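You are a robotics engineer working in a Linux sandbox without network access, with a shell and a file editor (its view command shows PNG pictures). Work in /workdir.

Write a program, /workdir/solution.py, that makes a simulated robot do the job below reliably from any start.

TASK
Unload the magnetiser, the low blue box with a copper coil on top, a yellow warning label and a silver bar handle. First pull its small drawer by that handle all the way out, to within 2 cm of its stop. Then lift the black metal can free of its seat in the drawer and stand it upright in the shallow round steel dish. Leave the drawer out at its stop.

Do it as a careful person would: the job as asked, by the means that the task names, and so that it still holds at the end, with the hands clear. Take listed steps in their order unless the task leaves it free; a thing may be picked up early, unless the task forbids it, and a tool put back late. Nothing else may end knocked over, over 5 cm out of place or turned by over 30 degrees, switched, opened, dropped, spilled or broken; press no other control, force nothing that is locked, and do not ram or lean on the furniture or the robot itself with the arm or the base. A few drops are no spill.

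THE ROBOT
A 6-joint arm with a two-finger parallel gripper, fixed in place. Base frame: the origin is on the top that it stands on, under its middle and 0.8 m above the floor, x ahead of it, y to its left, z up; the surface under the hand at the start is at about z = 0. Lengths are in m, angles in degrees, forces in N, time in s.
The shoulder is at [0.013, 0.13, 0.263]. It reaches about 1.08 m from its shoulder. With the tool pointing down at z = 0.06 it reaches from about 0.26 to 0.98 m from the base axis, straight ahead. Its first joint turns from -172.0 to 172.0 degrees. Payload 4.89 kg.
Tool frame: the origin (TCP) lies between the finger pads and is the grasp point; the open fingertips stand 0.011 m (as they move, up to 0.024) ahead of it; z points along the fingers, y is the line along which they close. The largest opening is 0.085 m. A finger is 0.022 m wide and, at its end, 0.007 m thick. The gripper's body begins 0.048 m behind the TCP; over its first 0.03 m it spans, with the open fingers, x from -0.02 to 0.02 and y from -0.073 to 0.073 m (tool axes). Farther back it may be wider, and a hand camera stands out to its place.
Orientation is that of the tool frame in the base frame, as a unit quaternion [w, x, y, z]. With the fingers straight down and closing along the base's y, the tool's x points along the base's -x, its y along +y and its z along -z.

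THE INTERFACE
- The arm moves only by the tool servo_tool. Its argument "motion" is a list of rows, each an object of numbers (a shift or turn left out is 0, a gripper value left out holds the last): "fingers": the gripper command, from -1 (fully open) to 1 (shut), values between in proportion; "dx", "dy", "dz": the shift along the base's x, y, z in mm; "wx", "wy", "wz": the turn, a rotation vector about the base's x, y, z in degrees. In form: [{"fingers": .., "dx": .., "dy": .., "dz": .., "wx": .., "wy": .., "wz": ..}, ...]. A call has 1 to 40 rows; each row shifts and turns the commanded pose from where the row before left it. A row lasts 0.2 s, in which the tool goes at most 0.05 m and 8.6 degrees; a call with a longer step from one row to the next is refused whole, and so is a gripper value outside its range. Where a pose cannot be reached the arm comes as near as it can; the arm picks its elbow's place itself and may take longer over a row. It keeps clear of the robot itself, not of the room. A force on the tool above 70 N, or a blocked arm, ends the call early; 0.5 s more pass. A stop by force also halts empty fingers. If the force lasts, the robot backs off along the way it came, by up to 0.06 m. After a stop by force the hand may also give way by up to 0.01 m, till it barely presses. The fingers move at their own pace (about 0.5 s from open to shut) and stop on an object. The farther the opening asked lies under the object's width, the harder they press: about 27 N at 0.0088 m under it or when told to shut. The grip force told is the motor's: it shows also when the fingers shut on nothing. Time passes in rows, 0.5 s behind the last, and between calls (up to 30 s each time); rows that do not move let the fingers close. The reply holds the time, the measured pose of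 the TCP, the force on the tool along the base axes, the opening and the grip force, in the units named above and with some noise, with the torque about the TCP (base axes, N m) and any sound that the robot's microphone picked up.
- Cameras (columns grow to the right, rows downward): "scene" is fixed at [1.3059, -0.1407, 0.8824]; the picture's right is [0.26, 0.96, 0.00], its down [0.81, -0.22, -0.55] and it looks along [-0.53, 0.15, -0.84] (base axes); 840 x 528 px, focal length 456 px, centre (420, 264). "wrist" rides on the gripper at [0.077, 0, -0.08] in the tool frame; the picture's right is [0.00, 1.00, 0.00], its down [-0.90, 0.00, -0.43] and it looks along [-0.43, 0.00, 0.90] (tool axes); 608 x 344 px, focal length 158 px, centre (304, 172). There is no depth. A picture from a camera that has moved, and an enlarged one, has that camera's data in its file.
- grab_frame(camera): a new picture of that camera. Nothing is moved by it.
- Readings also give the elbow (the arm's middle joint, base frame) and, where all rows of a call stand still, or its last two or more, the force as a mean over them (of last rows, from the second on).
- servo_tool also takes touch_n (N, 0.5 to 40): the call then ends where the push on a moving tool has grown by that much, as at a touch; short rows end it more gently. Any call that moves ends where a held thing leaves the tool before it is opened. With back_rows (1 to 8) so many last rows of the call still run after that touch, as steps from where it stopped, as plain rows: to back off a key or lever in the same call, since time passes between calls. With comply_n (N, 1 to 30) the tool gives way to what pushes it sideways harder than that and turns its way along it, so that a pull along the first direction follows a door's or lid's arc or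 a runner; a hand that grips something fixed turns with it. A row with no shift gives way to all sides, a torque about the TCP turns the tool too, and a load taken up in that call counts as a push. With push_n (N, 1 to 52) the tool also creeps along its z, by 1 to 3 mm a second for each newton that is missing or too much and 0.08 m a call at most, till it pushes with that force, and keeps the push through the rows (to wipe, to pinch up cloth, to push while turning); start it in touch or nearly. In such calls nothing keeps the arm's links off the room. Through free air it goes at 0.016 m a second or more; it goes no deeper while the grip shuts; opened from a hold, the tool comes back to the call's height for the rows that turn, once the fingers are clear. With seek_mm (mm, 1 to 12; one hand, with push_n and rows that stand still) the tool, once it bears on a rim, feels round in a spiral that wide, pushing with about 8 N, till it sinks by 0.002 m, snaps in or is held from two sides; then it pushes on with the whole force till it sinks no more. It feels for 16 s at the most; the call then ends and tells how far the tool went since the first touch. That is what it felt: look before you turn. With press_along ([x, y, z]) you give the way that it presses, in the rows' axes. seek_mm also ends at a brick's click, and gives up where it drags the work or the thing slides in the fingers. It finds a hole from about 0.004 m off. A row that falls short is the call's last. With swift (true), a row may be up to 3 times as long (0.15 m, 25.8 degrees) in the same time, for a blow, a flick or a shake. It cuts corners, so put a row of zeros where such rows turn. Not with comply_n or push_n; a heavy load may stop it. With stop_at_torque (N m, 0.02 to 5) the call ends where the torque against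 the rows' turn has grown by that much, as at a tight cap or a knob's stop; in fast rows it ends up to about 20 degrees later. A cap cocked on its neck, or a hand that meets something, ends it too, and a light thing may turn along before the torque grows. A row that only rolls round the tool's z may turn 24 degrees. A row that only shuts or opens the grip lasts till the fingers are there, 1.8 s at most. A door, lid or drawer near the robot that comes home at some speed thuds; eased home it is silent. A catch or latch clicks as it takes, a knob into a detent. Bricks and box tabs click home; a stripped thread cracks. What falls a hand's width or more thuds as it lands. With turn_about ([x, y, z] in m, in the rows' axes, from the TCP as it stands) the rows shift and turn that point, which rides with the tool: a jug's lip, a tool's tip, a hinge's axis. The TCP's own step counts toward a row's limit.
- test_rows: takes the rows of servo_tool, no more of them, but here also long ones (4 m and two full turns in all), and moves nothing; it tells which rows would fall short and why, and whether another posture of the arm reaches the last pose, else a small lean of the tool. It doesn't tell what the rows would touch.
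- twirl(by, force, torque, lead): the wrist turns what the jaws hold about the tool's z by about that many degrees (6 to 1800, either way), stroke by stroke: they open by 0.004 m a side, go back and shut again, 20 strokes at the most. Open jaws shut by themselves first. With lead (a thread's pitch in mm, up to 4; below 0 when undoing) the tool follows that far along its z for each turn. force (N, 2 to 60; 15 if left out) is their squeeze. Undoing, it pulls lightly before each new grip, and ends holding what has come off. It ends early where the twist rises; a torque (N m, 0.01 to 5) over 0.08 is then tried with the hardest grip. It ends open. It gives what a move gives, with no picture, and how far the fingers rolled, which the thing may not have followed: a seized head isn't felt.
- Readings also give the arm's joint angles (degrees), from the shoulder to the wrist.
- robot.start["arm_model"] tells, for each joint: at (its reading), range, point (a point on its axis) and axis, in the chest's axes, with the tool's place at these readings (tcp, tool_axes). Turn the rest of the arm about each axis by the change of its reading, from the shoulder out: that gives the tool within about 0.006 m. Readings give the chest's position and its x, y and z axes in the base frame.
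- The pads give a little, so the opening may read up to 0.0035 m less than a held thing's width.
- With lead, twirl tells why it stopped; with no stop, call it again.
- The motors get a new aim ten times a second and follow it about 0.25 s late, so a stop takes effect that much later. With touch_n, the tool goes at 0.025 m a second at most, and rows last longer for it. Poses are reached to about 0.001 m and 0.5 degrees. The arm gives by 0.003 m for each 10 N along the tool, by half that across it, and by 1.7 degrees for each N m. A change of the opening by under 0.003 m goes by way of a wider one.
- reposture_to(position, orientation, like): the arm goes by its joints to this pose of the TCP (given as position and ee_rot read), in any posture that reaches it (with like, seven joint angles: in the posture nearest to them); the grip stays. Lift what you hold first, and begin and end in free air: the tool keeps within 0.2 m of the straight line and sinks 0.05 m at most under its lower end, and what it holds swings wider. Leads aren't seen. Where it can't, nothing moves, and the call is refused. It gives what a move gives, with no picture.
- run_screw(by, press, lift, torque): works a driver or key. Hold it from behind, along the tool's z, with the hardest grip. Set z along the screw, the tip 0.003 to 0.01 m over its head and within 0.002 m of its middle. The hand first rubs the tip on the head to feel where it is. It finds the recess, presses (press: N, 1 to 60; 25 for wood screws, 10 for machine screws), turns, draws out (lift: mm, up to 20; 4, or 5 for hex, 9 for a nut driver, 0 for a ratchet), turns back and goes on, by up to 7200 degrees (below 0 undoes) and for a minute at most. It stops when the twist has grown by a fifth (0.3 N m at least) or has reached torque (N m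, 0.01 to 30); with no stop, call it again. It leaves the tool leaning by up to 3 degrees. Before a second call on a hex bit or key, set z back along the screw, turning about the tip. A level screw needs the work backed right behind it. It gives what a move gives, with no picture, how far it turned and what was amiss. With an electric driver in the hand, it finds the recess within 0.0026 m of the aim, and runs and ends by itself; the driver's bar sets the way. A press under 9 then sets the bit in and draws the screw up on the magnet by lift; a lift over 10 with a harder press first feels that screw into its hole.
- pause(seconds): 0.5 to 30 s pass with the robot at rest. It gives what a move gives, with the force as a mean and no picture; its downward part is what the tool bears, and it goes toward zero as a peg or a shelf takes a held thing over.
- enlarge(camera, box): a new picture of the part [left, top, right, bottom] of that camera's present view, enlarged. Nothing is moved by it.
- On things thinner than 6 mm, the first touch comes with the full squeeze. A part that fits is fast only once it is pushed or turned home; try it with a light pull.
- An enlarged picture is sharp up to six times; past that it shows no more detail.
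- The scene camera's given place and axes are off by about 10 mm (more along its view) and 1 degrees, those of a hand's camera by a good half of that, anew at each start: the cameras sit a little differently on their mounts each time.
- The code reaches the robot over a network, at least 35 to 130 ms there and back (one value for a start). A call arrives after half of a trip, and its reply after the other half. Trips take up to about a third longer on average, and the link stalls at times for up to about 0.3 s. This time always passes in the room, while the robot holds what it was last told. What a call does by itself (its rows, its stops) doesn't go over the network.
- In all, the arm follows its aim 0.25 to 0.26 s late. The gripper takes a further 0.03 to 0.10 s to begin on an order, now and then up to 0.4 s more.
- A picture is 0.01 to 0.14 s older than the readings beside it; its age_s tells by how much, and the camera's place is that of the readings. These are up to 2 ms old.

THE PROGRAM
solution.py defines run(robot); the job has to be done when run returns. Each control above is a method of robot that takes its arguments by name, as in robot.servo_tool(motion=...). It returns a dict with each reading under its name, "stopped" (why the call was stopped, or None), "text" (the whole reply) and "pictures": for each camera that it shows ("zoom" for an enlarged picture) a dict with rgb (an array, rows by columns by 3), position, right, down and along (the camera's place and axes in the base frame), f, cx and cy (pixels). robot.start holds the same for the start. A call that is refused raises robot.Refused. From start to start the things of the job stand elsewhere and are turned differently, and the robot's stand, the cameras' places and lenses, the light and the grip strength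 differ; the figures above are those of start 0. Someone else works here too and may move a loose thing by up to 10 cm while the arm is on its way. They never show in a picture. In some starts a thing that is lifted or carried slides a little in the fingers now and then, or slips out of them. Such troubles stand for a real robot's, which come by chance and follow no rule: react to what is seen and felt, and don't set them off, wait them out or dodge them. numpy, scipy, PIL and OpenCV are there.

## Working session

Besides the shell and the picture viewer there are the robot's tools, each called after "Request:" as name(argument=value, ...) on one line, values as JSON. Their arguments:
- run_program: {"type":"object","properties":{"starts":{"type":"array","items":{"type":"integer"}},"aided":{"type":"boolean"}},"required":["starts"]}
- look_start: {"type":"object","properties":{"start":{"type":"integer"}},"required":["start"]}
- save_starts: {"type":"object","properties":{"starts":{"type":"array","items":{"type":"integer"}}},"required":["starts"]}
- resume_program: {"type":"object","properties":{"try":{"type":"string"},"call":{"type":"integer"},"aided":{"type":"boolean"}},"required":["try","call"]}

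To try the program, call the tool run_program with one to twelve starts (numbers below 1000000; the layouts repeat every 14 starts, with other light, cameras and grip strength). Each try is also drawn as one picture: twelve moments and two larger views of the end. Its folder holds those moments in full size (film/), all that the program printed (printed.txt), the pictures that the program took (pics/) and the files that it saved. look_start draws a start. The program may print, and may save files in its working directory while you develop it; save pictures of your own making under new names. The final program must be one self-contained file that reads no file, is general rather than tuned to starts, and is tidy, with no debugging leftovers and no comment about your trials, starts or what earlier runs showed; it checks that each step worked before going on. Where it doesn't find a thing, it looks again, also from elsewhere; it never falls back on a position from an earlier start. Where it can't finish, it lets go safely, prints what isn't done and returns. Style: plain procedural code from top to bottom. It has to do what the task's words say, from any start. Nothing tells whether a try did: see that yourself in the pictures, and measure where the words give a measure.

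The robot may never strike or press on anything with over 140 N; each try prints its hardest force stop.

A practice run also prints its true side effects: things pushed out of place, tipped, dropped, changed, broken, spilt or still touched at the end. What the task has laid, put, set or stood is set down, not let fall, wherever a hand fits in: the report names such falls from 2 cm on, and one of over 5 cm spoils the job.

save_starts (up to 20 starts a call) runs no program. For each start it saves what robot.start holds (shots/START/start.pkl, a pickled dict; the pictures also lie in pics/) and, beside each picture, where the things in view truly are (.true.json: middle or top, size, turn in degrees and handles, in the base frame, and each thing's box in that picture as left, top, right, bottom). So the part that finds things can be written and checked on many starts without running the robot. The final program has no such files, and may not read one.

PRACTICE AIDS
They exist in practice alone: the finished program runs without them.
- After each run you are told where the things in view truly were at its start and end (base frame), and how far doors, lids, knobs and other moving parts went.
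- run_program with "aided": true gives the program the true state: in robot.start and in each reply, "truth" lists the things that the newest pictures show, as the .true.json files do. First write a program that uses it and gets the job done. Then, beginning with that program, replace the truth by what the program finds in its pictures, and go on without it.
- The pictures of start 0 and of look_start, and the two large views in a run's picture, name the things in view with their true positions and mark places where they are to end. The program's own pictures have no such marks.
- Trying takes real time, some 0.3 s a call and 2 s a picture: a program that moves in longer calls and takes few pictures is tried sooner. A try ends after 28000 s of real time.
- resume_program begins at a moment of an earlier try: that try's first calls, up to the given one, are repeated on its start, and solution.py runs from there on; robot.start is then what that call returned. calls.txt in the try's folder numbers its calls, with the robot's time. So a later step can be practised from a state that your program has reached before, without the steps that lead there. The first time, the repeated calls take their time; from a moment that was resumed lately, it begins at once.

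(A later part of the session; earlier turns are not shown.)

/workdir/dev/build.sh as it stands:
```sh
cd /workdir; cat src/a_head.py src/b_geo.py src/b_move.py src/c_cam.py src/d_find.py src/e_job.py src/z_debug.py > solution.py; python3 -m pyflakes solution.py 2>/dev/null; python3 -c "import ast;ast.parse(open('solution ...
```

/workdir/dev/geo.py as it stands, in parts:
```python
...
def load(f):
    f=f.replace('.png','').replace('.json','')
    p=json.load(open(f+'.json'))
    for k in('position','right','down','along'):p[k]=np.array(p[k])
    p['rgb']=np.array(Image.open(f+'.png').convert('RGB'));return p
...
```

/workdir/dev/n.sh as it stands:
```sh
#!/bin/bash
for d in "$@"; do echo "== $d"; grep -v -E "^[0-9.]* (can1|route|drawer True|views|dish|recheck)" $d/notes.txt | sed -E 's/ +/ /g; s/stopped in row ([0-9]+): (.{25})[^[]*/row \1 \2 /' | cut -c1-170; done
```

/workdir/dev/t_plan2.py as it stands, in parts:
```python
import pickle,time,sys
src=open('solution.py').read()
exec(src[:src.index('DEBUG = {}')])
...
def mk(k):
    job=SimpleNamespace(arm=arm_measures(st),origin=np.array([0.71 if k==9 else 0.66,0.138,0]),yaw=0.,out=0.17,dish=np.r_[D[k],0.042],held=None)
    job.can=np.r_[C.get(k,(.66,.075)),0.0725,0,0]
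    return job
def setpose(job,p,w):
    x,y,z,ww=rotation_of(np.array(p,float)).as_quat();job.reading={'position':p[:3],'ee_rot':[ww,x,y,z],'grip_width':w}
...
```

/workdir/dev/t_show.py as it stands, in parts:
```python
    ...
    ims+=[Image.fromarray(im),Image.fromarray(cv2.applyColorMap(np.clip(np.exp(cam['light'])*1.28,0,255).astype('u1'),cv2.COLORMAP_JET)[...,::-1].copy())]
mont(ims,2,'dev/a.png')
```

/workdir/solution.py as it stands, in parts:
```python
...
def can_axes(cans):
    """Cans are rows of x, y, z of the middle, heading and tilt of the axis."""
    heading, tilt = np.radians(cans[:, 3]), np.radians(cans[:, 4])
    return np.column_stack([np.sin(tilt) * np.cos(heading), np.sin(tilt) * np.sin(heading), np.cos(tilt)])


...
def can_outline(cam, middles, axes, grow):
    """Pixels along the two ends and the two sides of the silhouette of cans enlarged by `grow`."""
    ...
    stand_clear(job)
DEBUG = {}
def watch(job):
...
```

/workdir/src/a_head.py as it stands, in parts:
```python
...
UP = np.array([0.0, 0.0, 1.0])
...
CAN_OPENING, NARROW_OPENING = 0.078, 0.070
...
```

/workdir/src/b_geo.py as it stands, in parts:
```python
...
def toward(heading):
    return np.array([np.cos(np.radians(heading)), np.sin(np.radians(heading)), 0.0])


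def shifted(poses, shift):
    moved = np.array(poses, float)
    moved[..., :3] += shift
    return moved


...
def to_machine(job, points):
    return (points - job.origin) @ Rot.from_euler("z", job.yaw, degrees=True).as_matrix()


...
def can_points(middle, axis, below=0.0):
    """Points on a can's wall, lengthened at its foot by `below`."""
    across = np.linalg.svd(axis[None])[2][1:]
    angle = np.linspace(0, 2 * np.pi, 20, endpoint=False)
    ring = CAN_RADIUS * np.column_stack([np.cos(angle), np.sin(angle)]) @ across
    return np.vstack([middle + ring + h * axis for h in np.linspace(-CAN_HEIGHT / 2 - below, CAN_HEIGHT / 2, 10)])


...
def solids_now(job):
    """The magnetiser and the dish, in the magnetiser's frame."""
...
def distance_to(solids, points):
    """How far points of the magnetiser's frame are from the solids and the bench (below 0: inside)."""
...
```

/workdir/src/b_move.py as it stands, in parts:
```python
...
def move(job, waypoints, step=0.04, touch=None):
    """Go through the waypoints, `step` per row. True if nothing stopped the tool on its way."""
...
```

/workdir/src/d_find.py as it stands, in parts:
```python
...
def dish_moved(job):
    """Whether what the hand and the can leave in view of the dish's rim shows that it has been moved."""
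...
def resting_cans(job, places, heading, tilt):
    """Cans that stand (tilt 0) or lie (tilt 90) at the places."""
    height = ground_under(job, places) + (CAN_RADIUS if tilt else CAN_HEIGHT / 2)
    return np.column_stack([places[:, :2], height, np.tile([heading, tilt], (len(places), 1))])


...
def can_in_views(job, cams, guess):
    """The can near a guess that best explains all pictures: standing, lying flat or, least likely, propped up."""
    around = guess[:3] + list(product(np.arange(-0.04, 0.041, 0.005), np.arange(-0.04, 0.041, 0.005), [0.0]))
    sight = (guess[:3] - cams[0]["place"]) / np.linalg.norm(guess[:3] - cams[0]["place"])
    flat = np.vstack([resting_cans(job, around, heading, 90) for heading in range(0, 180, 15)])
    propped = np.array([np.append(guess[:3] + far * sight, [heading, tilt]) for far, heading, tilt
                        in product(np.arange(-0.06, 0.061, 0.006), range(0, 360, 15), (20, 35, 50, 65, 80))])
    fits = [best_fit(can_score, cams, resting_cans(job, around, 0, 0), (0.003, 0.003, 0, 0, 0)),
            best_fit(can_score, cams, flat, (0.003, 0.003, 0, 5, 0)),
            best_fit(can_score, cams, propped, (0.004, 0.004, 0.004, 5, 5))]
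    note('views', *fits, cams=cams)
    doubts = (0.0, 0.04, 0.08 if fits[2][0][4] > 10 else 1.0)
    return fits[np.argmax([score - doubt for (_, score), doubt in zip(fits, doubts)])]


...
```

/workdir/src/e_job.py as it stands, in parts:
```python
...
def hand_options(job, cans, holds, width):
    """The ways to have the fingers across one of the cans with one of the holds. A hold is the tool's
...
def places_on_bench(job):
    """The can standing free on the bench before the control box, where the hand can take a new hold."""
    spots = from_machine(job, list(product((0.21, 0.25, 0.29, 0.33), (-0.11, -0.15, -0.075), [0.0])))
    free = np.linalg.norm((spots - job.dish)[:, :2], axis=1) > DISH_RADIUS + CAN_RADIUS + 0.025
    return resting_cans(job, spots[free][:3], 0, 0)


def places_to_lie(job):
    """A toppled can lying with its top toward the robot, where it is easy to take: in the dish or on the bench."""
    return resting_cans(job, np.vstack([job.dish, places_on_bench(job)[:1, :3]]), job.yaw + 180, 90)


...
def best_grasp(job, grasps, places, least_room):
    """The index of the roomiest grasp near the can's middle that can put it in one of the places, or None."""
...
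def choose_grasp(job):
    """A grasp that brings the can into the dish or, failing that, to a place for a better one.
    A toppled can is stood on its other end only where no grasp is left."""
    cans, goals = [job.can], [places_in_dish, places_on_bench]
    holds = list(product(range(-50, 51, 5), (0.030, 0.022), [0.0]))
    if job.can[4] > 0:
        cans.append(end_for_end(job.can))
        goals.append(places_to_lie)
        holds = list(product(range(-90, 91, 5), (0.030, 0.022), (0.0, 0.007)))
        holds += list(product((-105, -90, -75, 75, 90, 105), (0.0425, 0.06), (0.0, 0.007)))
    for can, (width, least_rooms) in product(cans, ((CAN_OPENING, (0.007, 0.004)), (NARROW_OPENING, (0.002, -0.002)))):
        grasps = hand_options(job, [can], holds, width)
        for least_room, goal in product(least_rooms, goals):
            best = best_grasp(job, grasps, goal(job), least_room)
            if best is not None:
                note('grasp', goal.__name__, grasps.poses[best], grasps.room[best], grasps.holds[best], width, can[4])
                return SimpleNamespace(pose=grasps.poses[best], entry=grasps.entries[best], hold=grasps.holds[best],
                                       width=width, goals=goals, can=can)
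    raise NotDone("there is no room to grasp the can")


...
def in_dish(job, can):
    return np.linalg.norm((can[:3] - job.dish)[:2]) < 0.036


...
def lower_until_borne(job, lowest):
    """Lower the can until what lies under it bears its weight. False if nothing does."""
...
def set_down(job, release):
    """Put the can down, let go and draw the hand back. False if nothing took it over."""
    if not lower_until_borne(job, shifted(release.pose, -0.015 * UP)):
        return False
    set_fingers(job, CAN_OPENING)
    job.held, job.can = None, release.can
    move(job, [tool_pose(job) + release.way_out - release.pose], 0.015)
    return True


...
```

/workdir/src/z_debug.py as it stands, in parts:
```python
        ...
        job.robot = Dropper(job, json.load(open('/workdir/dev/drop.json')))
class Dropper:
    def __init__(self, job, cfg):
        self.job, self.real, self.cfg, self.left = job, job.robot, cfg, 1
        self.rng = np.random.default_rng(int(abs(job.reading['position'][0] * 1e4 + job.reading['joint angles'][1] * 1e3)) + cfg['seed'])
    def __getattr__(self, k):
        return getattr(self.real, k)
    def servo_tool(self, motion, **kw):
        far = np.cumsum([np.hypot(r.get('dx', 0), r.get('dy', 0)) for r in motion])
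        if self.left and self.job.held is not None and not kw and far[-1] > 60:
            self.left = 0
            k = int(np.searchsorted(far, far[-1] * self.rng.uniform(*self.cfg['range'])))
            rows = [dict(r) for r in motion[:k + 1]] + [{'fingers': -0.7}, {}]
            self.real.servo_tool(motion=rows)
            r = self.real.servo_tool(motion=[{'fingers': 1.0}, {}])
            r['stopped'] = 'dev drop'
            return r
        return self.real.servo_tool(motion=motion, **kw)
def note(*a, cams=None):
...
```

```bash
cd /workdir; dev/n.sh runs/013_start4 | cut -c1-160 | head -60; dev/n.sh runs/013_start10
```

```text
== runs/013_start4
72.0 can2 [0.6637 0.0987 0.0726 0. 0. ] 0.7572 3 [([0.662, 0.098, 0.073], 0, 127.0)]
72.0 grasp places_in_dish [ 0.6637 0.0987 0.0851 90. -0. 0. ] 0.014 [0. 0.03 0. ] 0.078 0.0 [([0.662, 0.098, 0.073], 0, 127.0)]
95.4 grip True 0.0595 [-0. 0.0013 0.0015 -0.0005 0.3242 0.1621] [([0.663, 0.099, 0.073], 1, 126.0)]
99.4 lifted None 0.0593 [0.13, 0.0, -4.69] 0.08 [([0.667, 0.087, 0.122], 0, 126.0)]
100.5 release places_in_dish [ 0.915 0.002 0.0691 90. -0. 0. ] [0.7912 0.0449 0.1841] [([0.667, 0.087, 0.122], 0, 126.0)]
106.2 SLIP [ 0.7481 0.0571 0.184 90. 0.1621 0. ] dev drop 0.0 [([0.818, 0.093, 0.03], 90, 89.0)]
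126.8 can2 [ 0.8189 0.0911 0.0303 -0.625 90. ] 0.5656 3 [([0.818, 0.093, 0.03], 90, 89.0)]
126.8 grasp places_to_lie [ 0.8032 0.0879 0.0361 -172.9943 12.9525 -30.8675] -0.0011 [-75. 0.06 0.007] 0.07 90.0 [([0.818, 0.093, 0.03], 90, 89.0)]
155.5 grip True 0.0614 [ 0.0004 0.0012 0.0002 -0.2495 0.1065 -0.1939] [([0.818, 0.093, 0.03], 90, 89.0)]
159.7 lifted None 0.0614 [0.0, -0.26, -4.42] 0.08 [([0.814, 0.078, 0.088], 90, 89.0)]
160.8 release places_to_lie [ 0.9352 -0.0013 0.0508 -3.9819 14.4775 15.5041] [0.8483 0.0026 0.1358] [([0.814, 0.078, 0.088], 90, 89.0)]
170.5 unmoved [0.919 0.0005 0.0421] 0.5995 0.6526 [([0.917, 0.001, 0.125], 94, 80.0)]
178.6 setdown True False -4.41 [0.41, -0.19, -3.75] 0.0196 [([0.92, 0.001, 0.046], 93, 82.0)]
181.8 setdown True True -4.41 [0.63, 0.22, -0.3] 0.0192 [([0.92, 0.001, 0.046], 93, 83.0)]
198.2 can2 [ 0.9227 0.0015 0.0443 -0.625 90. ] 0.6731 3 [([0.92, 0.003, 0.044], 90, 90.0)]
198.2 grasp places_in_dish [ 0.9103 0.0016 0.0443 -0.625 20. 0. ] 0.0113 [-70. 0.03 0. ] 0.078 270.0 [([0.92, 0.003, 0.044], 90, 90.0)]
215.7 grip True 0.0617 [-0.0013 0.0004 0.0021 0.1659 0.036 -0.0352] [([0.92, 0.002, 0.044], 90, 89.0)]
218.3 lifted row 10 the force on the tool cha [([0.924, 0.002, 0.044], 90, 86.0)]
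219.4 SLIP [ 0.9103 0.0038 0.0988 -0.7226 20.6192 0.1315] None 0.0 [([0.926, -0.007, 0.043], 90, 88.0)]
237.0 can2 [ 0.9265 -0.0084 0.0443 -1.875 90. ] 0.7276 3 [([0.925, -0.008, 0.044], 90, 88.0)]
237.0 grasp places_in_dish [ 0.9117 -0.0062 0.0506 3.5065 19.291 -15.9153] 0.0071 [-70. 0.03 0.007] 0.078 270.0 [([0.925, -0.008, 0.044], 90, 88.0)]
256.3 grip True 0.0594 [-0.0013 -0.0001 0.0009 -0.4437 -0.067 0.0075] [([0.926, -0.009, 0.044], 90, 88.0)]
259.7 lifted None 0.0592 [0.06, -0.19, -4.56] -0.17 [([0.925, -0.008, 0.096], 90, 88.0)]
260.7 release places_to_lie [ 0.9046 0.001 0.0509 -0.0147 20. 0. ] [ 0.9071 -0.0019 0.1359] [([0.925, -0.008, 0.096], 90, 88.0)]
268.2 unmoved [0.919 0.0015 0.0421] 0.6435 0.7345 [([0.922, 0.001, 0.126], 90, 90.0)]
276.5 setdown True False -4.38 [-0.01, 0.21, -3.07] 0.0177 [([0.919, 0.001, 0.045], 90, 90.0)]
279.6 setdown True False -4.38 [0.26, 0.69, -3.06] 0.0177 [([0.919, 0.0, 0.045], 90, 90.0)]
282.8 setdown True True -4.38 [0.37, -0.07, -0.58] 0.0177 [([0.919, 0.0, 0.045], 90, 90.0)]
298.6 can2 [ 0.921 0.0066 0.0443 0.625 90. ] 0.7044 3 [([0.919, 0.008, 0.044], 90, 91.0)]
298.6 grasp places_in_dish [ 0.9061 0.0048 0.0506 -4.7565 19.291 15.9153] 0.008 [-70. 0.03 0.007] 0.078 270.0 [([0.919, 0.008, 0.044], 90, 91.0)]
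317.1 grip True 0.0594 [ 0.0008 0.0002 0.0036 -0.2765 0.1347 0.3513] [([0.919, 0.008, 0.043], 90, 91.0)]
320.6 lifted row 13 the held thing left the t [0.28, -0.2, -0.16] -0.3 [([0.905, 0.009, 0.044], 90, 94.0)]
321.6 SLIP [ 0.9071 0.005 0.1062 -4.8951 19.45 16.1287] None 0.0 [([0.905, 0.009, 0.044], 90, 94.0)]
340.0 can2 [ 0.9067 0.0084 0.0443 3.75 90. ] 0.6948 3 [([0.905, 0.009, 0.044], 90, 94.0)]
340.0 grasp places_to_lie [ 0.9069 0.0066 0.0511 3.75 -0. 15. ] 0.0094 [-90. 0.0425 0.007 ] 0.078 270.0 [([0.905, 0.009, 0.044], 90, 94.0)]
357.8 grip True 0.0591 [-0.0009 -0.0024 0.0004 -0.169 0.0182 0.2872] [([0.905, 0.006, 0.044], 90, 94.0)]
361.3 lifted None 0.0591 [0.01, -0.17, -4.2] -0.1 [([0.904, 0.006, 0.094], 90, 94.0)]
362.3 release places_to_lie [ 0.9195 0.001 0.0513 -0.0147 -0. 0. ] [0.9124 0.0027 0.1363] [([0.904, 0.006, 0.094], 90, 94.0)]
364.8 unmoved [0.9185 0.0015 0.0421] 0.5901 0.6377 [([0.92, 0.002, 0.122], 90, 19.0)]
372.8 setdown True False -4.7 [0.04, -0.05, -2.77] 0.0306 [([0.919, 0.001, 0.045], 90, 91.0)]
376.0 setdown True True -4.7 [-0.07, 0.04, -0.23] 0.0305 [([0.918, 0.001, 0.045], 90, 91.0)]
392.5 can2 [ 0.9202 -0.009 0.0443 0. 90. ] 0.6868 3 [([0.918, -0.008, 0.044], 90, 90.0)]
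392.5 grasp places_to_lie [ 0.9202 -0.0072 0.0511 0. -0. -15. ] 0.01 [-90. 0.0425 0.007 ] 0.078 270.0 [([0.918, -0.008, 0.044], 90, 90.0)]
408.7 grip True 0.0596 [ 0.0018 -0.0005 0. 0.1439 0.2121 -0.1744] [([0.918, -0.01, 0.044], 90, 90.0)]
410.9 lifted row 8 the force on the tool cha [([0.918, -0.021, 0.044], 90, 90.0)]
412.0 SLIP [ 0.9217 -0.0088 0.0884 0.1596 0.3253 -15.4018] None 0.0364 [([0.918, -0.021, 0.044], 90, 90.0)]
416.2 setdown True False 3.02 [-0.12, -0.05, 2.21] 0.0884 [([0.917, -0.02, 0.044], 90, 90.0)]
435.0 can2 [ 0.9187 -0.0198 0.0443 -0.625 90. ] 0.6507 3 [([0.917, -0.019, 0.043], 90, 90.0)]
435.0 grasp places_to_lie [ 0.9188 -0.0179 0.0511 -0.625 0. -15. ] 0.0071 [-90. 0.0425 0.007 ] 0.078 270.0 [([0.917, -0.019, 0.043], 90, 90.0)]
451.0 grip True 0.0594 [ 0.0018 -0.0023 -0.0005 -0.1853 -0.0069 -0.2878] [([0.917, -0.022, 0.044], 90, 89.0)]
454.2 lifted None 0.0511 [-0.26, -0.07, -4.26] 0.16 [([0.919, -0.03, 0.068], 89, 89.0)]
455.3 SLIP [ 0.9211 -0.0203 0.1021 -0.8396 -0.2365 -14.9337] None 0.0511 [([0.919, -0.03, 0.068], 89, 89.0)]
460.6 setdown True True -4.48 [-1.7, 2.42, -1.26] 0.0798 [([0.917, -0.028, 0.046], 89, 89.0)]
480.4 can2 [ 0.9187 -0.0166 0.0443 -1.25 90. ] 0.6781 3 [([0.917, -0.016, 0.044], 90, 89.0)]
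480.4 grasp places_to_lie [ 0.9188 -0.0148 0.0511 -1.25 -0. -15. ] 0.0088 [-90. 0.0425 0.007 ] 0.078 270.0 [([0.917, -0.016, 0.044], 90, 89.0)]
497.4 grip True 0.0588 [-0.0026 0.003 0.001 0.1821 -0.2046 -0.176 ] [([0.916, -0.014, 0.044], 90, 89.0)]
500.6 lifted None 0.0588 [-0.17, -0.16, -4.56] 0.02 [([0.918, -0.015, 0.096], 90, 89.0)]
501.7 release places_to_lie [ 0.9175 -0.002 0.0513 -0.0147 -0. 0. ] [ 0.9176 -0.0074 0.1363] [([0.918, -0.015, 0.096], 90, 89.0)]
504.2 unmoved [ 0.917 -0.002 0.0421] 0.5989 0.6503 [([0.916, -0.001, 0.126], 90, 90.0)]
== runs/013_start10
68.6 can2 [0.6916 0.0737 0.0727 0. 0. ] 0.7716 3 [([0.694, 0.073, 0.073], 0, -175.0)]
68.6 grasp places_in_dish [ 0.6916 0.0737 0.0852 -52.5 -5. 0. ] 0.0158 [-5. 0.03 0. ] 0.078 0.0 [([0.694, 0.073, 0.073], 0, -175.0)]
97.8 grip True 0.0619 [ 0.0011 -0.0016 0.0028 -0.1142 -0.021 0.0739] [([0.693, 0.072, 0.073], 0, -175.0)]
101.2 lifted None 0.0617 [-0.15, 0.24, -4.57] -0.13 [([0.693, 0.074, 0.111], 0, -174.0)]
102.3 release places_in_dish [ 0.892 -0.0145 0.0692 -52.5 -5. 0. ] [0.7926 0.0295 0.1842] [([0.693, 0.074, 0.111], 0, -174.0)]
108.8 SLIP [ 0.8516 0.0032 0.1853 -52.6316 -4.8181 -0.3379] dev drop 0.0001 [([0.883, -0.02, 0.044], 90, -124.0)]
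127.7 can2 [ 0.8812 -0.0201 0.0444 145.625 90. ] 0.686 3 [([0.883, -0.02, 0.044], 90, -124.0)]
127.7 grasp places_to_lie [ 0.8823 -0.0186 0.0511 145.625 -0. 15. ] 0.0088 [-90. 0.0425 0.007 ] 0.078 270.0 [([0.883, -0.02, 0.044], 90, -124.0)]
146.3 grip True 0.0595 [-0.0005 0.0007 -0.0026 -0.1277 0.062 0.2957] [([0.883, -0.02, 0.044], 90, -124.0)]
149.8 lifted None 0.0586 [-0.17, 0.11, -4.56] -0.12 [([0.883, -0.022, 0.094], 90, -125.0)]
150.9 release places_to_lie [ 0.8925 -0.012 0.0514 0.0137 -0. 0. ] [ 0.887 -0.0156 0.1364] [([0.883, -0.022, 0.094], 90, -125.0)]
157.8 unmoved [ 0.8915 -0.011 0.0422] 0.5497 0.6121 [([0.888, -0.01, 0.129], 90, 90.0)]
166.6 setdown True False -4.65 [-0.04, -0.66, -2.86] 0.0153 [([0.891, -0.013, 0.045], 90, 90.0)]
169.9 setdown True True -4.65 [-0.16, 0.22, 0.02] 0.0151 [([0.892, -0.013, 0.045], 90, 90.0)]
186.1 can2 [ 0.8909 -0.0228 0.0444 0. 90. ] 0.6301 3 [([0.891, -0.023, 0.044], 90, 90.0)]
186.1 grasp places_to_lie [ 0.8909 -0.0209 0.0511 0. -0. -15. ] 0.0094 [-90. 0.0425 0.007 ] 0.078 270.0 [([0.891, -0.023, 0.044], 90, 90.0)]
203.2 grip True 0.0592 [-0.001 -0.002 0.0006 0.0836 -0.2423 -0.0603] [([0.891, -0.025, 0.044], 90, 90.0)]
206.6 lifted None 0.0592 [0.03, 0.0, -4.42] 0.0 [([0.891, -0.024, 0.096], 90, 90.0)]
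207.7 release places_to_lie [ 0.8925 -0.0115 0.0514 0.0137 -0. 0. ] [ 0.8912 -0.0166 0.1364] [([0.891, -0.024, 0.096], 90, 90.0)]
210.2 unmoved [ 0.892 -0.0115 0.0422] 0.5611 0.6134 [([0.894, -0.012, 0.127], 90, 91.0)]
219.1 setdown True True -4.38 [0.05, 0.41, 0.07] 0.0169 [([0.894, -0.012, 0.045], 90, 90.0)]
235.7 can2 [ 0.8937 -0.0031 0.0444 0. 90. ] 0.6459 3 [([0.894, -0.003, 0.044], 90, 90.0)]
235.7 grasp places_in_dish [ 0.8919 -0.0049 0.0509 -3.9671 14.4775 15.5041] 0.0089 [-75. 0.0425 0.007 ] 0.078 270.0 [([0.894, -0.003, 0.044], 90, 90.0)]
254.8 grip True 0.0595 [-0.0003 0.0004 0.0016 -0.0136 0.063 0.071 ] [([0.894, -0.002, 0.044], 90, 90.0)]
258.3 lifted None 0.0595 [0.11, 0.17, -4.23] 0.17 [([0.895, -0.002, 0.095], 90, 90.0)]
259.4 release places_in_dish [ 0.8921 -0.0182 0.0585 -97.5 -75. 0. ] [ 0.8922 -0.0111 0.1435] [([0.895, -0.002, 0.095], 90, 90.0)]
267.8 unmoved [ 0.878 -0.026 0.0422] 0.0 0.0 [([0.893, -0.009, 0.14], 0, -28.0)]
276.5 setdown True True -4.42 [0.2, 0.16, -0.2] 0.0157 [([0.894, -0.009, 0.057], 0, -28.0)]
296.0 can2 [ 0.891 -0.0088 0.0567 0. 0. ] 0.7491 3 [([0.894, -0.009, 0.057], 0, -28.0)]
303.6 drawer 0.1709 0.1697 [([0.894, -0.009, 0.057], 0, -28.0)]
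```

```bash
cd /workdir; dev/n.sh runs/013_start8 | cut -c1-160 | head -70;  dev/n.sh runs/013_start7 | tail -18
```

```text
== runs/013_start8
68.8 can2 [0.6672 0.043 0.0726 0. 0. ] 0.6573 3 [([0.667, 0.044, 0.073], 0, -93.0)]
68.8 grasp places_in_dish [ 0.6672 0.043 0.0851 67.5 -5. 0. ] 0.0179 [-5. 0.03 0. ] 0.078 0.0 [([0.667, 0.044, 0.073], 0, -93.0)]
92.4 grip True 0.0619 [-0.0004 0.0008 0. 0.2932 -0.12 -0.0134] [([0.667, 0.044, 0.073], 0, -93.0)]
95.8 lifted None 0.0619 [-0.11, -0.24, -4.63] 0.01 [([0.667, 0.043, 0.124], 0, -93.0)]
96.8 release places_in_dish [ 0.82 -0.016 0.0691 67.5 -5. 0. ] [0.7577 0.0507 0.1841] [([0.667, 0.044, 0.124], 0, -93.0)]
102.2 SLIP [ 0.7348 0.0474 0.1832 67.6366 -5.2137 0.0435] dev drop 0.0 [([0.706, 0.127, 0.06], 90, 43.0)]
119.4 can2 [ 0.7062 0.1267 0.0603 132.5 90. ] 0.5368 3 [([0.706, 0.127, 0.06], 90, 43.0)]
119.4 grasp places_to_lie [ 0.7186 0.1119 0.067 -45.4969 -14.8687 7.7614] -0.0016 [-105. 0.06 0.007] 0.07 90.0 [([0.706, 0.127, 0.06], 90, 43.0)]
140.6 grip True 0.0614 [-0.0008 0.0001 -0.0004 -0.4388 -0.0365 -0.2929] [([0.705, 0.127, 0.06], 90, 43.0)]
144.6 lifted None 0.0595 [-0.18, 0.17, -3.84] -0.29 [([0.714, 0.112, 0.081], 131, 93.0)]
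145.7 release places_to_lie [ 0.8523 -0.013 0.051 0.0599 -15. 0. ] [0.7855 0.0436 0.136 ] [([0.714, 0.112, 0.081], 131, 93.0)]
149.1 unmoved [ 0.8315 -0.013 0.0421] 0.4818 0.4834 [([0.844, -0.013, 0.096], 139, 140.0)]
154.8 setdown True True -4.44 [-0.05, 0.34, 0.06] 0.0715 [([0.846, -0.013, 0.067], 144, 139.0)]
170.1 can2 [ 0.8459 -0.009 0.0443 9.375 90. ] 0.5183 3 [([0.846, -0.008, 0.044], 90, 100.0)]
170.1 grasp places_to_lie [ 0.8459 -0.009 0.0443 9.375 -15. 0. ] 0.009 [-105. 0.0425 0. ] 0.078 270.0 [([0.846, -0.008, 0.044], 90, 100.0)]
186.8 grip True 0.062 [-0.0007 -0.0023 -0.0004 -0.0958 0.2489 0.1599] [([0.846, -0.011, 0.043], 90, 100.0)]
190.2 lifted None 0.062 [-0.04, -0.07, -4.61] 0.1 [([0.846, -0.011, 0.095], 90, 100.0)]
191.2 release places_to_lie [ 0.833 -0.013 0.0443 0.0599 -15. 0. ] [ 0.839 -0.012 0.1293] [([0.846, -0.011, 0.095], 90, 100.0)]
193.3 unmoved [ 0.831 -0.013 0.0421] 0.5189 0.5616 [([0.834, -0.013, 0.129], 90, 91.0)]
201.9 setdown True True -4.48 [0.11, -0.2, 0.06] 0.0147 [([0.835, -0.014, 0.044], 90, 91.0)]
217.8 can2 [ 0.8367 -0.0149 0.0443 0.625 90. ] 0.4901 3 [([0.835, -0.014, 0.044], 90, 91.0)]
217.8 grasp places_to_lie [ 0.8367 -0.0149 0.0443 0.625 -15. 0. ] 0.0123 [-105. 0.0425 0. ] 0.078 270.0 [([0.835, -0.014, 0.044], 90, 91.0)]
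234.6 grip True 0.0615 [-0.0009 0.0003 0.0005 -0.0213 0.0541 0.1948] [([0.834, -0.014, 0.044], 90, 91.0)]
237.8 lifted None 0.0615 [0.45, -0.11, -4.47] -0.07 [([0.836, -0.015, 0.095], 90, 91.0)]
238.9 release places_to_lie [ 0.833 -0.013 0.0443 0.0599 -15. 0. ] [ 0.8349 -0.0138 0.1293] [([0.836, -0.015, 0.095], 90, 91.0)]
240.9 unmoved [ 0.8315 -0.0135 0.0421] 0.5185 0.5619 [([0.832, -0.012, 0.128], 90, 90.0)]
249.5 setdown True True -4.53 [0.35, -0.52, 0.0] 0.0156 [([0.831, -0.013, 0.044], 90, 90.0)]
269.3 can2 [ 0.7821 0.013 0.0303 135.625 90. ] 0.2618 3 [([0.831, -0.013, 0.044], 90, 90.0)]
284.4 can2 [ 0.6572 0.2242 0.0423 -0.625 90. ] 0.1158 3 [([0.831, -0.013, 0.044], 90, 90.0)]
304.2 can2 [0.7751 0.18 0.0546 0. 0. ] 0.1474 3 [([0.831, -0.013, 0.044], 90, 90.0)]
311.2 can2 [ 1.092 0.5336 0.0303 -0.625 90. ] 0.3901 1 [([0.831, -0.013, 0.044], 90, 90.0)]
324.2 can2 [ 0.8309 -0.0135 0.0443 0.625 90. ] 0.5671 3 [([0.831, -0.013, 0.044], 90, 90.0)]
324.2 grasp places_to_lie [ 0.8327 -0.0126 0.051 -1.3781 -14.8687 -7.7614] 0.0133 [-105. 0.0425 0.007 ] 0.078 270.0 [([0.831, -0.013, 0.044], 90, 90.0)]
341.1 grip True 0.061 [ 0.0002 -0.001 0.0008 0.1253 -0.0255 -0.0382] [([0.831, -0.015, 0.044], 90, 91.0)]
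344.5 lifted None 0.061 [-0.42, 0.1, -4.62] 0.16 [([0.83, -0.014, 0.095], 90, 91.0)]
345.5 release places_to_lie [ 0.8348 -0.013 0.051 0.0599 -15. 0. ] [ 0.8335 -0.0131 0.136 ] [([0.83, -0.014, 0.095], 90, 91.0)]
347.5 SLIP [ 0.8346 -0.0135 0.1361 0.0311 -15.0604 0.2354] row 7 the held thing left the t [([0.833, -0.035, 0.044], 90, -90.0)]
364.2 can2 [ 0.8347 -0.0358 0.0443 -0.625 90. ] 0.4726 3 [([0.833, -0.035, 0.044], 90, -90.0)]
364.2 grasp places_to_lie [ 0.8523 -0.0341 0.051 -0.625 0. -15. ] 0.0064 [-90. 0.06 0.007] 0.078 270.0 [([0.833, -0.035, 0.044], 90, -90.0)]
380.1 grip True 0.0593 [ 0.0003 -0.0013 -0.0001 -0.0415 0.2029 0.0692] [([0.832, -0.037, 0.044], 90, -91.0)]
383.3 lifted None 0.0593 [0.01, -0.55, -4.27] 0.33 [([0.832, -0.041, 0.083], 91, -94.0)]
384.3 release places_to_lie [ 0.9683 0.0619 0.0372 0.0599 -0. 7.5 ] [0.9102 0.0128 0.1222] [([0.832, -0.041, 0.083], 91, -94.0)]
395.3 setdown True False -4.31 [-0.33, 0.05, -4.06] 0.027 [([0.948, 0.066, 0.03], 90, -91.0)]
398.5 setdown True True -4.31 [-0.53, -0.3, 0.04] 0.027 [([0.948, 0.066, 0.03], 90, -90.0)]
414.2 can2 [ 0.948 0.062 0.0303 -0.625 90. ] 0.5878 3 [([0.948, 0.062, 0.03], 90, -90.0)]
414.2 grasp places_in_dish [ 0.9462 0.0611 0.037 -2.6281 14.8687 7.7614] 0.0152 [-75. 0.0425 0.007 ] 0.078 270.0 [([0.948, 0.062, 0.03], 90, -90.0)]
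430.3 grip True 0.0612 [ 0.0007 -0.0007 0.0011 0.0919 0.0538 0.0913] [([0.948, 0.061, 0.03], 90, -91.0)]
433.2 lifted row 12 the held thing left the t [([0.949, 0.064, 0.031], 90, -91.0)]
434.3 SLIP [ 0.9477 0.0615 0.087 -2.5838 15.1419 8.0947] None 0.0 [([0.949, 0.064, 0.031], 90, -91.0)]
450.0 can2 [ 0.9499 0.0707 0.0303 -1.25 90. ] 0.5824 3 [([0.949, 0.072, 0.03], 90, -91.0)]
450.0 grasp places_in_dish [ 0.948 0.0699 0.037 -3.2531 14.8687 7.7614] 0.0126 [-75. 0.0425 0.007 ] 0.078 270.0 [([0.949, 0.072, 0.03], 90, -91.0)]
465.2 grip True 0.0613 [ 0.0019 -0.0004 0.0031 -0.1038 -0.0037 0.1971] [([0.949, 0.071, 0.03], 90, -92.0)]
469.0 lifted None 0.0598 [-0.11, -0.13, -4.52] -0.09 [([0.949, 0.06, 0.067], 90, -91.0)]
470.1 release places_in_dish [ 0.8344 -0.0197 0.0584 -82.5 -75. -0. ] [0.8918 0.0183 0.1434] [([0.949, 0.06, 0.067], 90, -91.0)]
478.7 unmoved [ 0.822 -0.024 0.0421] 0.0 0.0 [([0.832, 0.004, 0.144], 0, -129.0)]
487.5 setdown True True -4.35 [-0.51, 1.8, 2.8] 0.0126 [([0.832, 0.004, 0.057], 0, -129.0)]
506.1 can2 [0.8309 0.0036 0.0566 0. 0. ] 0.5888 3 [([0.832, 0.004, 0.057], 0, -129.0)]
513.6 drawer 0.1689 0.1682 [([0.832, 0.004, 0.057], 0, -129.0)]
105.1 release places_in_dish [ 0.9815 0.003 0.0688 -112.5 -10. 0. ] [0.8213 0.0383 0.1838] [([0.661, 0.074, 0.123], 0, 90.0)]
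110.6 SLIP [ 0.7517 0.0541 0.1827 -112.4269 -10.3399 0.0175] dev drop 0.0 [([0.765, 0.053, 0.043], 0, 99.0)]
131.7 can2 [ 0.7725 0.055 0.0408 187.5 16.25 ] 0.7286 3 [([0.765, 0.053, 0.043], 0, 99.0)]
131.7 grasp places_in_dish [ 0.769 0.0545 0.0528 22.3422 5.709 -4.174 ] 0.0139 [-10. 0.03 0. ] 0.078 16.25 [([0.765, 0.053, 0.043], 0, 99.0)]
169.8 can2 [0.8377 0.0594 0.0423 0. 0. ] 0.7553 3 [([0.838, 0.059, 0.043], 0, 101.0)]
169.8 grasp places_in_dish [ 0.8377 0.0594 0.0548 45. 5. 0. ] 0.0154 [5. 0.03 0. ] 0.078 0.0 [([0.838, 0.059, 0.043], 0, 101.0)]
191.9 grip True 0.062 [ 0.0013 0.0016 -0.0001 -0.0202 -0.0432 -0.3152] [([0.838, 0.059, 0.043], 0, 101.0)]
195.5 lifted row 13 the held thing left the t [-0.88, -0.01, 1.36] -0.01 [([0.837, 0.059, 0.043], 0, 102.0)]
196.5 SLIP [ 0.8387 0.0603 0.1055 44.9728 5.1502 -0.1468] None 0.0001 [([0.837, 0.059, 0.043], 0, 102.0)]
214.8 can2 [0.8371 0.0597 0.0423 0. 0. ] 0.7282 3 [([0.837, 0.059, 0.043], 0, 102.0)]
214.8 grasp places_in_dish [ 0.8371 0.0597 0.0548 45. 5. 0. ] 0.015 [5. 0.03 0. ] 0.078 0.0 [([0.837, 0.059, 0.043], 0, 102.0)]
237.6 grip True 0.0622 [ 0.0014 -0.001 0.0004 -0.0468 0.3253 0.278 ] [([0.838, 0.058, 0.043], 0, 103.0)]
240.8 lifted None 0.0622 [-0.18, 0.03, -4.4] -0.09 [([0.838, 0.058, 0.095], 0, 103.0)]
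241.9 release places_in_dish [ 0.982 0.003 0.0688 45. 5. 0. ] [0.9103 0.0309 0.1838] [([0.838, 0.058, 0.095], 0, 103.0)]
246.2 unmoved [0.982 0.003 0.0418] 0.7619 0.7706 [([0.982, 0.002, 0.138], 1, 106.0)]
254.6 setdown True True -4.37 [0.82, 1.02, -0.11] 0.0177 [([0.981, 0.002, 0.057], 0, 106.0)]
269.6 can2 [0.9796 0.0019 0.0563 0. 0. ] 0.6339 3 [([0.981, 0.002, 0.057], 0, 106.0)]
276.9 drawer 0.1699 0.1696 [([0.981, 0.002, 0.057], 0, 106.0)]
```

```bash
cd /workdir; awk '$1>110 && $1<172' runs/013_start7/notes.txt | sed -E 's/ +/ /g' | cut -c1-260; echo; awk '$1>249 && $1<325' runs/013_start8/notes.txt | grep -v route | sed -E 's/ +/ /g' | cut -c1-260
```

```text
110.6 SLIP [ 0.7517 0.0541 0.1827 -112.4269 -10.3399 0.0175] dev drop 0.0 [([0.765, 0.053, 0.043], 0, 99.0)]
110.6 route [ 0.7517 0.0541 0.2327 -112.4269 -10.3399 0.0175] [0.752 0.054 0.233] [([0.765, 0.053, 0.043], 0, 99.0)]
116.1 route [ 0.8712 -0.0305 0.2998 0.1662 10. 0. ] [0.812 0.012 0.3 ] [([0.765, 0.053, 0.043], 0, 99.0)]
121.3 dish [0.982 0.003 0.0418] 0.982 [([0.765, 0.053, 0.043], 0, 99.0)]
121.3 route [ 0.7117 0.054 0.2498 0.1662 20. 0. ] [0.792 0.012 0.302] [([0.765, 0.053, 0.043], 0, 99.0)]
124.5 can1 [0.7675 0.0545 0.0423 0. 0. ] 0.6215 [([0.765, 0.053, 0.043], 0, 99.0)]
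124.5 route [ 0.6784 0.0417 0.1998 8.1662 35. 0. ] [0.695 0.047 0.248] [([0.765, 0.053, 0.043], 0, 99.0)]
127.7 route [ 0.7743 0.0733 0.2198 70.1662 0. 0. ] [0.727 0.058 0.22 ] [([0.765, 0.053, 0.043], 0, 99.0)]
131.7 views (array([0.7676, 0.0537, 0.0423, 0. , 0. ]), 0.5494794832186214) (array([ 0.7871, 0.0597, 0.03 , -11.25 , 90. ]), 0.3500181568018492) (array([ 0.7725, 0.055 , 0.0408, 187.5 , 16.25 ]), 0.7285519719769651) [([0.765, 0.053, 0.043], 0, 99.0)]
131.7 can2 [ 0.7725 0.055 0.0408 187.5 16.25 ] 0.7286 3 [([0.765, 0.053, 0.043], 0, 99.0)]
131.7 grasp places_in_dish [ 0.769 0.0545 0.0528 22.3422 5.709 -4.174 ] 0.0139 [-10. 0.03 0. ] 0.078 16.25 [([0.765, 0.053, 0.043], 0, 99.0)]
152.5 route [ 0.7607 0.0566 0.1222 22.3422 5.709 -4.174 ] [0.767 0.065 0.22 ] [([0.765, 0.053, 0.043], 0, 99.0)]
155.9 recheck 0.0421 [0.8385 0.0605 0.0423 0. 0. ] 0.7967 [([0.838, 0.059, 0.043], 0, 101.0)]
155.9 route [ 0.8712 -0.0305 0.2998 0.1662 10. 0. ] [0.817 0.013 0.3 ] [([0.838, 0.059, 0.043], 0, 101.0)]
160.0 dish [0.982 0.003 0.0418] 0.9816 [([0.838, 0.059, 0.043], 0, 101.0)]
160.0 route [ 0.7325 0.0549 0.2498 0.1662 20. 0. ] [0.801 0.012 0.3 ] [([0.838, 0.059, 0.043], 0, 101.0)]
163.1 can1 [0.838 0.06 0.0423 0. 0. ] 0.7541 [([0.838, 0.059, 0.043], 0, 101.0)]
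163.1 route [ 0.7489 0.0472 0.1998 8.1662 35. 0. ] [0.741 0.05 0.251] [([0.838, 0.059, 0.043], 0, 101.0)]
165.8 route [ 0.8448 0.0788 0.2198 70.1662 0. 0. ] [0.796 0.064 0.22 ] [([0.838, 0.059, 0.043], 0, 101.0)]
169.8 views (array([0.8377, 0.0594, 0.0423, 0. , 0. ]), 0.7552780823919064) (array([ 0.852 , 0.0601, 0.03 , -1.25 , 90. ]), 0.4365704943697199) (array([ 0.8383, 0.0594, 0.0415, -6.25 , 1.25 ]), 0.7528933489979487) [([0.838, 0.059, 0.043], 0, 101.0)]
169.8 can2 [0.8377 0.0594 0.0423 0. 0. ] 0.7553 3 [([0.838, 0.059, 0.043], 0, 101.0)]
169.8 grasp places_in_dish [ 0.8377 0.0594 0.0548 45. 5. 0. ] 0.0154 [5. 0.03 0. ] 0.078 0.0 [([0.838, 0.059, 0.043], 0, 101.0)]

249.5 setdown True True -4.53 [0.35, -0.52, 0.0] 0.0156 [([0.831, -0.013, 0.044], 90, 90.0)]
256.2 dish [ 0.833 -0.013 0.0421] 0.9663 [([0.831, -0.013, 0.044], 90, 90.0)]
259.0 can1 [ 0.795 0.018 0.0443 86.25 90. ] 0.2723 [([0.831, -0.013, 0.044], 90, 90.0)]
261.4 can1 [ 0.785 0.034 0.0303 0. 90. ] 0.5258 [([0.831, -0.013, 0.044], 90, 90.0)]
269.3 views (array([0.7665, 0.0175, 0.0426, 0. , 0. ]), 0.21623137287133884) (array([ 0.7821, 0.013 , 0.0303, 135.625 , 90. ]), 0.2617881322988456) (array([ 0.7653, 0.0281, 0.054 , 276.25 , 10.625 ]), 0.27813298146227344) [([0.831, -0.013, 0.044], 90, 90.0)]
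269.3 can2 [ 0.7821 0.013 0.0303 135.625 90. ] 0.2618 3 [([0.831, -0.013, 0.044], 90, 90.0)]
273.3 can1 [ 0.661 0.224 0.0423 1.25 90. ] 0.358 [([0.831, -0.013, 0.044], 90, 90.0)]
284.4 views (array([0.6709, 0.2234, 0.0546, 0. , 0. ]), 0.06281469007748262) (array([ 0.6572, 0.2242, 0.0423, -0.625 , 90. ]), 0.1157697603157307) (array([ 0.6772, 0.2079, 0.06 , 183.125 , 86.25 ]), 0.14150476133249465) [([0.831, -0.013, 0.044], 90, 90.0)]
284.4 can2 [ 0.6572 0.2242 0.0423 -0.625 90. ] 0.1158 3 [([0.831, -0.013, 0.044], 90, 90.0)]
297.2 can1 [ 0.78 0.214 0.0423 90.625 90. ] 0.459 [([0.831, -0.013, 0.044], 90, 90.0)]
304.2 views (array([0.7751, 0.18 , 0.0546, 0. , 0. ]), 0.1474479551499703) (array([ 0.78 , 0.1927, 0.0423, 90.625 , 90. ]), 0.16536064125733735) (array([ 0.7843, 0.1835, 0.0794, 85. , 43.125 ]), 0.2012882448697846) [([0.831, -0.013, 0.044], 90, 90.0)]
304.2 can2 [0.7751 0.18 0.0546 0. 0. ] 0.1474 3 [([0.831, -0.013, 0.044], 90, 90.0)]
311.2 can1 [ 1.099 0.5335 0.0303 -0.625 90. ] 0.3669 [([0.831, -0.013, 0.044], 90, 90.0)]
311.2 views (array([1.1129, 0.5462, 0.0426, 0. , 0. ]), 0.31532734137774876) (array([ 1.092 , 0.5336, 0.0303, -0.625 , 90. ]), 0.39006821798294744) (array([ 1.0734, 0.4858, 0.0619, 203.125 , 75. ]), 0.33822879071035117) [([0.831, -0.013, 0.044], 90, 90.0)]
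311.2 can2 [ 1.092 0.5336 0.0303 -0.625 90. ] 0.3901 1 [([0.831, -0.013, 0.044], 90, 90.0)]
316.6 can1 [ 0.8315 -0.0135 0.0443 -0.625 90. ] 0.6586 [([0.831, -0.013, 0.044], 90, 90.0)]
324.2 views (array([ 0.8156, -0.0135, 0.0566, 0. , 0. ]), 0.22816363240275947) (array([ 0.8309, -0.0135, 0.0443, 0.625 , 90. ]), 0.5671230574786312) (array([ 0.8312, -0.0134, 0.0433, 0.625 , 90.625 ]), 0.5668598180501004) [([0.831, -0.013, 0.044], 90, 90.0)]
324.2 can2 [ 0.8309 -0.0135 0.0443 0.625 90. ] 0.5671 3 [([0.831, -0.013, 0.044], 90, 90.0)]
324.2 grasp places_to_lie [ 0.8327 -0.0126 0.051 -1.3781 -14.8687 -7.7614] 0.0133 [-105. 0.0425 0.007 ] 0.078 270.0 [([0.831, -0.013, 0.044], 90, 90.0)]
```

```bash
cd /workdir; ls runs/013_start7/*.pkl; cat > dev/t_views.py <<'E'
import pickle,sys
src=open('solution.py').read()
exec(src[:src.index('DEBUG = {}')])
from PIL import Image
keep,a,cams=pickle.load(open(sys.argv[1],'rb'))
job=SimpleNamespace(**keep)
ims=[]
for c in cams:
    im=np.ascontiguousarray(c['rgb']).copy()
    fits=a[1:] if a[0]=='views' else [a[1:]]
    for (can,sc),col in zip(fits,[(0,255,0),(255,0,0),(255,255,0)]):
        for l in can_outline(c,can[None,:3],can_axes(can[None]),0)[0]:
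            cv2.polylines(im,[l.round().astype(np.int32)],False,col,1)
    ims.append(im)
Image.fromarray(np.hstack(ims)).save('dev/a.png')
E
python3 dev/t_views.py runs/013_start7/cams_04_views.pkl
```

```text
runs/013_start7/cams_01_can1.pkl
runs/013_start7/cams_02_views.pkl
runs/013_start7/cams_03_can1.pkl
runs/013_start7/cams_04_views.pkl
runs/013_start7/cams_05_can1.pkl
runs/013_start7/cams_06_views.pkl
runs/013_start7/cams_07_can1.pkl
runs/013_start7/cams_08_views.pkl
runs/013_start7/cams_09_can1.pkl
runs/013_start7/cams_10_views.pkl
```

View /workdir/dev/a.png

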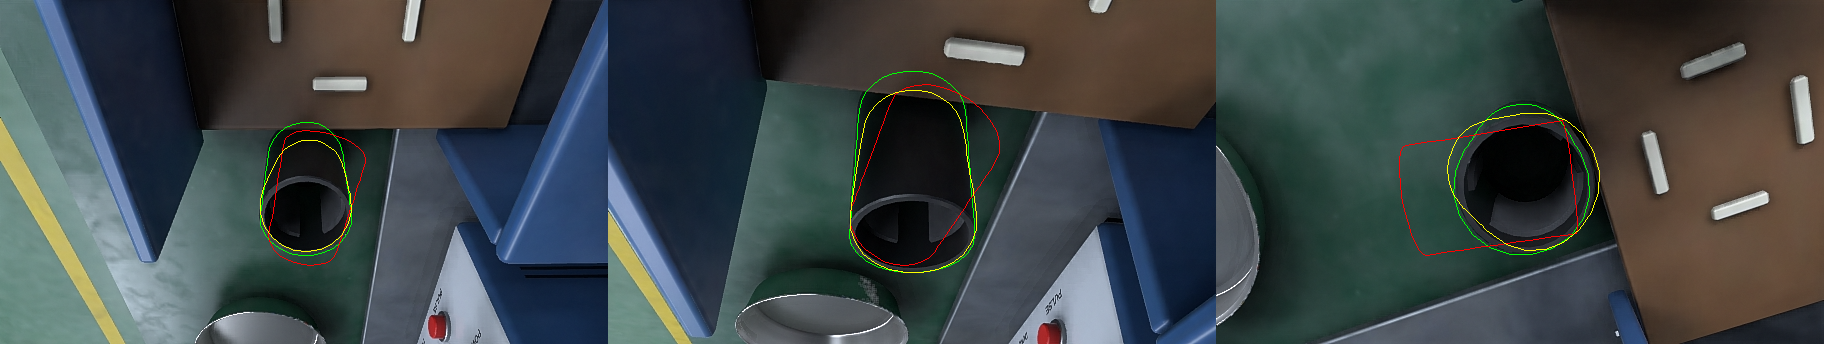

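```bash
cd /workdir; python3 - <<'E'
p='src/d_find.py'; s=open(p).read()
s=s.replace('''    doubts = (0.0, 0.04, 0.08 if fits[2][0][4] > 10 else 1.0)
''','''    leaning = fits[2][0]
    gap = distance_to(solids_now(job), to_machine(job, can_points(leaning[:3], can_axes(leaning[None])[0]))).min()
    doubts = (0.0, 0.04, 0.08 if leaning[4] > 25 and abs(gap) < 0.008 else 1.0)
''')
open(p,'w').write(s)
p='src/e_job.py'; s=open(p).read()
s=s.replace("for least_room, goal in product(least_rooms, goals):","for goal, least_room in product(goals, least_rooms):")
s=s.replace('''where it is easy to take: in the dish or on the bench."""
    return resting_cans(job, np.vstack([job.dish, places_on_bench(job)[:1, :3]]), job.yaw + 180, 90)''','''where it is easy to take: on the bench or in the dish."""
    return resting_cans(job, np.vstack([places_on_bench(job)[:1, :3], job.dish]), job.yaw + 180, 90)''')
s=s.replace('''    """Put the can down, let go and draw the hand back. False if nothing took it over."""
    if not lower_until_borne(job, shifted(release.pose, -0.015 * UP)):
        return False
''','''    """Put the can down, let go and draw the hand back. False if nothing took it over or the dish is gone."""
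    if not lower_until_borne(job, shifted(release.pose, -0.015 * UP)):
        return False
    if in_dish(job, release.can) and dish_moved(job):
        move(job, [release.hover], 0.015)
        return False
''')
open(p,'w').write(s)
E
bash dev/build.sh
cat > dev/t_lie2.py <<'E'
import sys;sys.path.insert(0,'dev')
from t_plan2 import *
import t_plan2,io,contextlib
from multiprocessing import Pool
def case(k):
    job=mk(k);setpose(job,[.6,.06,.2,8,35,0],.078)
    row='%2d'%k
    for sp in places_to_lie(job):
        row+=' | %s'%sp[:2].round(2)
        for d in (-0.01,0.01):
            job.can=sp+[0,d,0,0,0]
            holds = list(product(range(-90, 91, 5), (0.030, 0.022), (0.0, 0.007)))+list(product((-105, -90, -75, 75, 90, 105), [0.0425], (0.0, 0.007)))
            g=hand_options(job,[job.can],holds,CAN_OPENING)
            r=''
            for nm,goal in (('D',places_in_dish),('B',places_on_bench)):
                b=best_grasp(job,g,goal(job),0.004)
                if b is not None: r='%s%2.0f/%+3.0f'%(nm,g.room[b]*1000,g.holds[b][0]);break
            row+=' %-8s'%(r or '-')
    return row
if __name__=='__main__':
    for l in Pool().imap(case,range(14)):print(l,flush=True)
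E
OMP_NUM_THREADS=1 python3 dev/t_lie2.py
```

```text
 0 | [0.87 0.03] D12/-65  D13/-65  | [1.1  0.03] D 4/-60  D 4/-60 
 1 | [0.87 0.03] D14/-70  D14/-70  | [1.   0.05] D 6/-70  D 6/-70 
 2 | [ 0.95 -0.01] D 6/-70  D 6/-70 
 3 | [0.87 0.03] D14/-70  D14/-70  | [1.02 0.03] D 6/-70  D 6/-70 
 4 | [0.91 0.  ] D 6/-70  D 6/-70 
 5 | [0.87 0.03] D14/-70  D14/-70  | [1.01 0.01] D 6/-70  D 6/-70 
 6 | [0.87 0.03] D14/-70  D14/-70  | [ 1.06 -0.  ] D 6/-70  D 6/-70 
 7 | [0.98 0.  ] D 6/-70  D 6/-70 
 8 | [0.95 0.03] D14/-70  D14/-70  | [ 0.82 -0.02] -        -       
 9 | [1.04 0.03] D 8/-70  D15/-70  | [ 0.93 -0.04] -        -       
10 | [ 0.89 -0.02] D 6/-75  D 6/-75 
11 | [0.99 0.03] D14/-70  D14/-70  | [0.84 0.02] D 6/-75  D 4/-70 
12 | [0.87 0.06] -        D 6/-75  | [ 0.82 -0.06] D 5/-75  D 8/-75 
13 | [ 0.92 -0.04] D 6/-75  D 6/-75 
```

```bash
cd /workdir; rm dev/drop.json; python3 - <<'E'
p='src/z_debug.py'; s=open(p).read()
s=s.replace("class Dropper:","""    if os.path.exists('/workdir/dev/shift.json'):
        real = globals()['locate_dish']
        def fake(job, done=[]):
            real(job)
            if not done:
                done.append(1)
                rng = np.random.default_rng(int(job.dish[0] * 1e4))
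                for _ in range(1000):
                    d = job.dish + rng.uniform(0.03, 0.1) * toward(rng.uniform(0, 360))
                    if 0.83 < d[0] < 1.1 and -0.06 < d[1] < 0.045: break
                note('FAKE', job.dish, d); job.dish = d
        globals()['locate_dish'] = fake
class Dropper:""")
open(p,'w').write(s)
E
touch dev/shift.json; bash dev/build.sh
```

```text
(no output)
```

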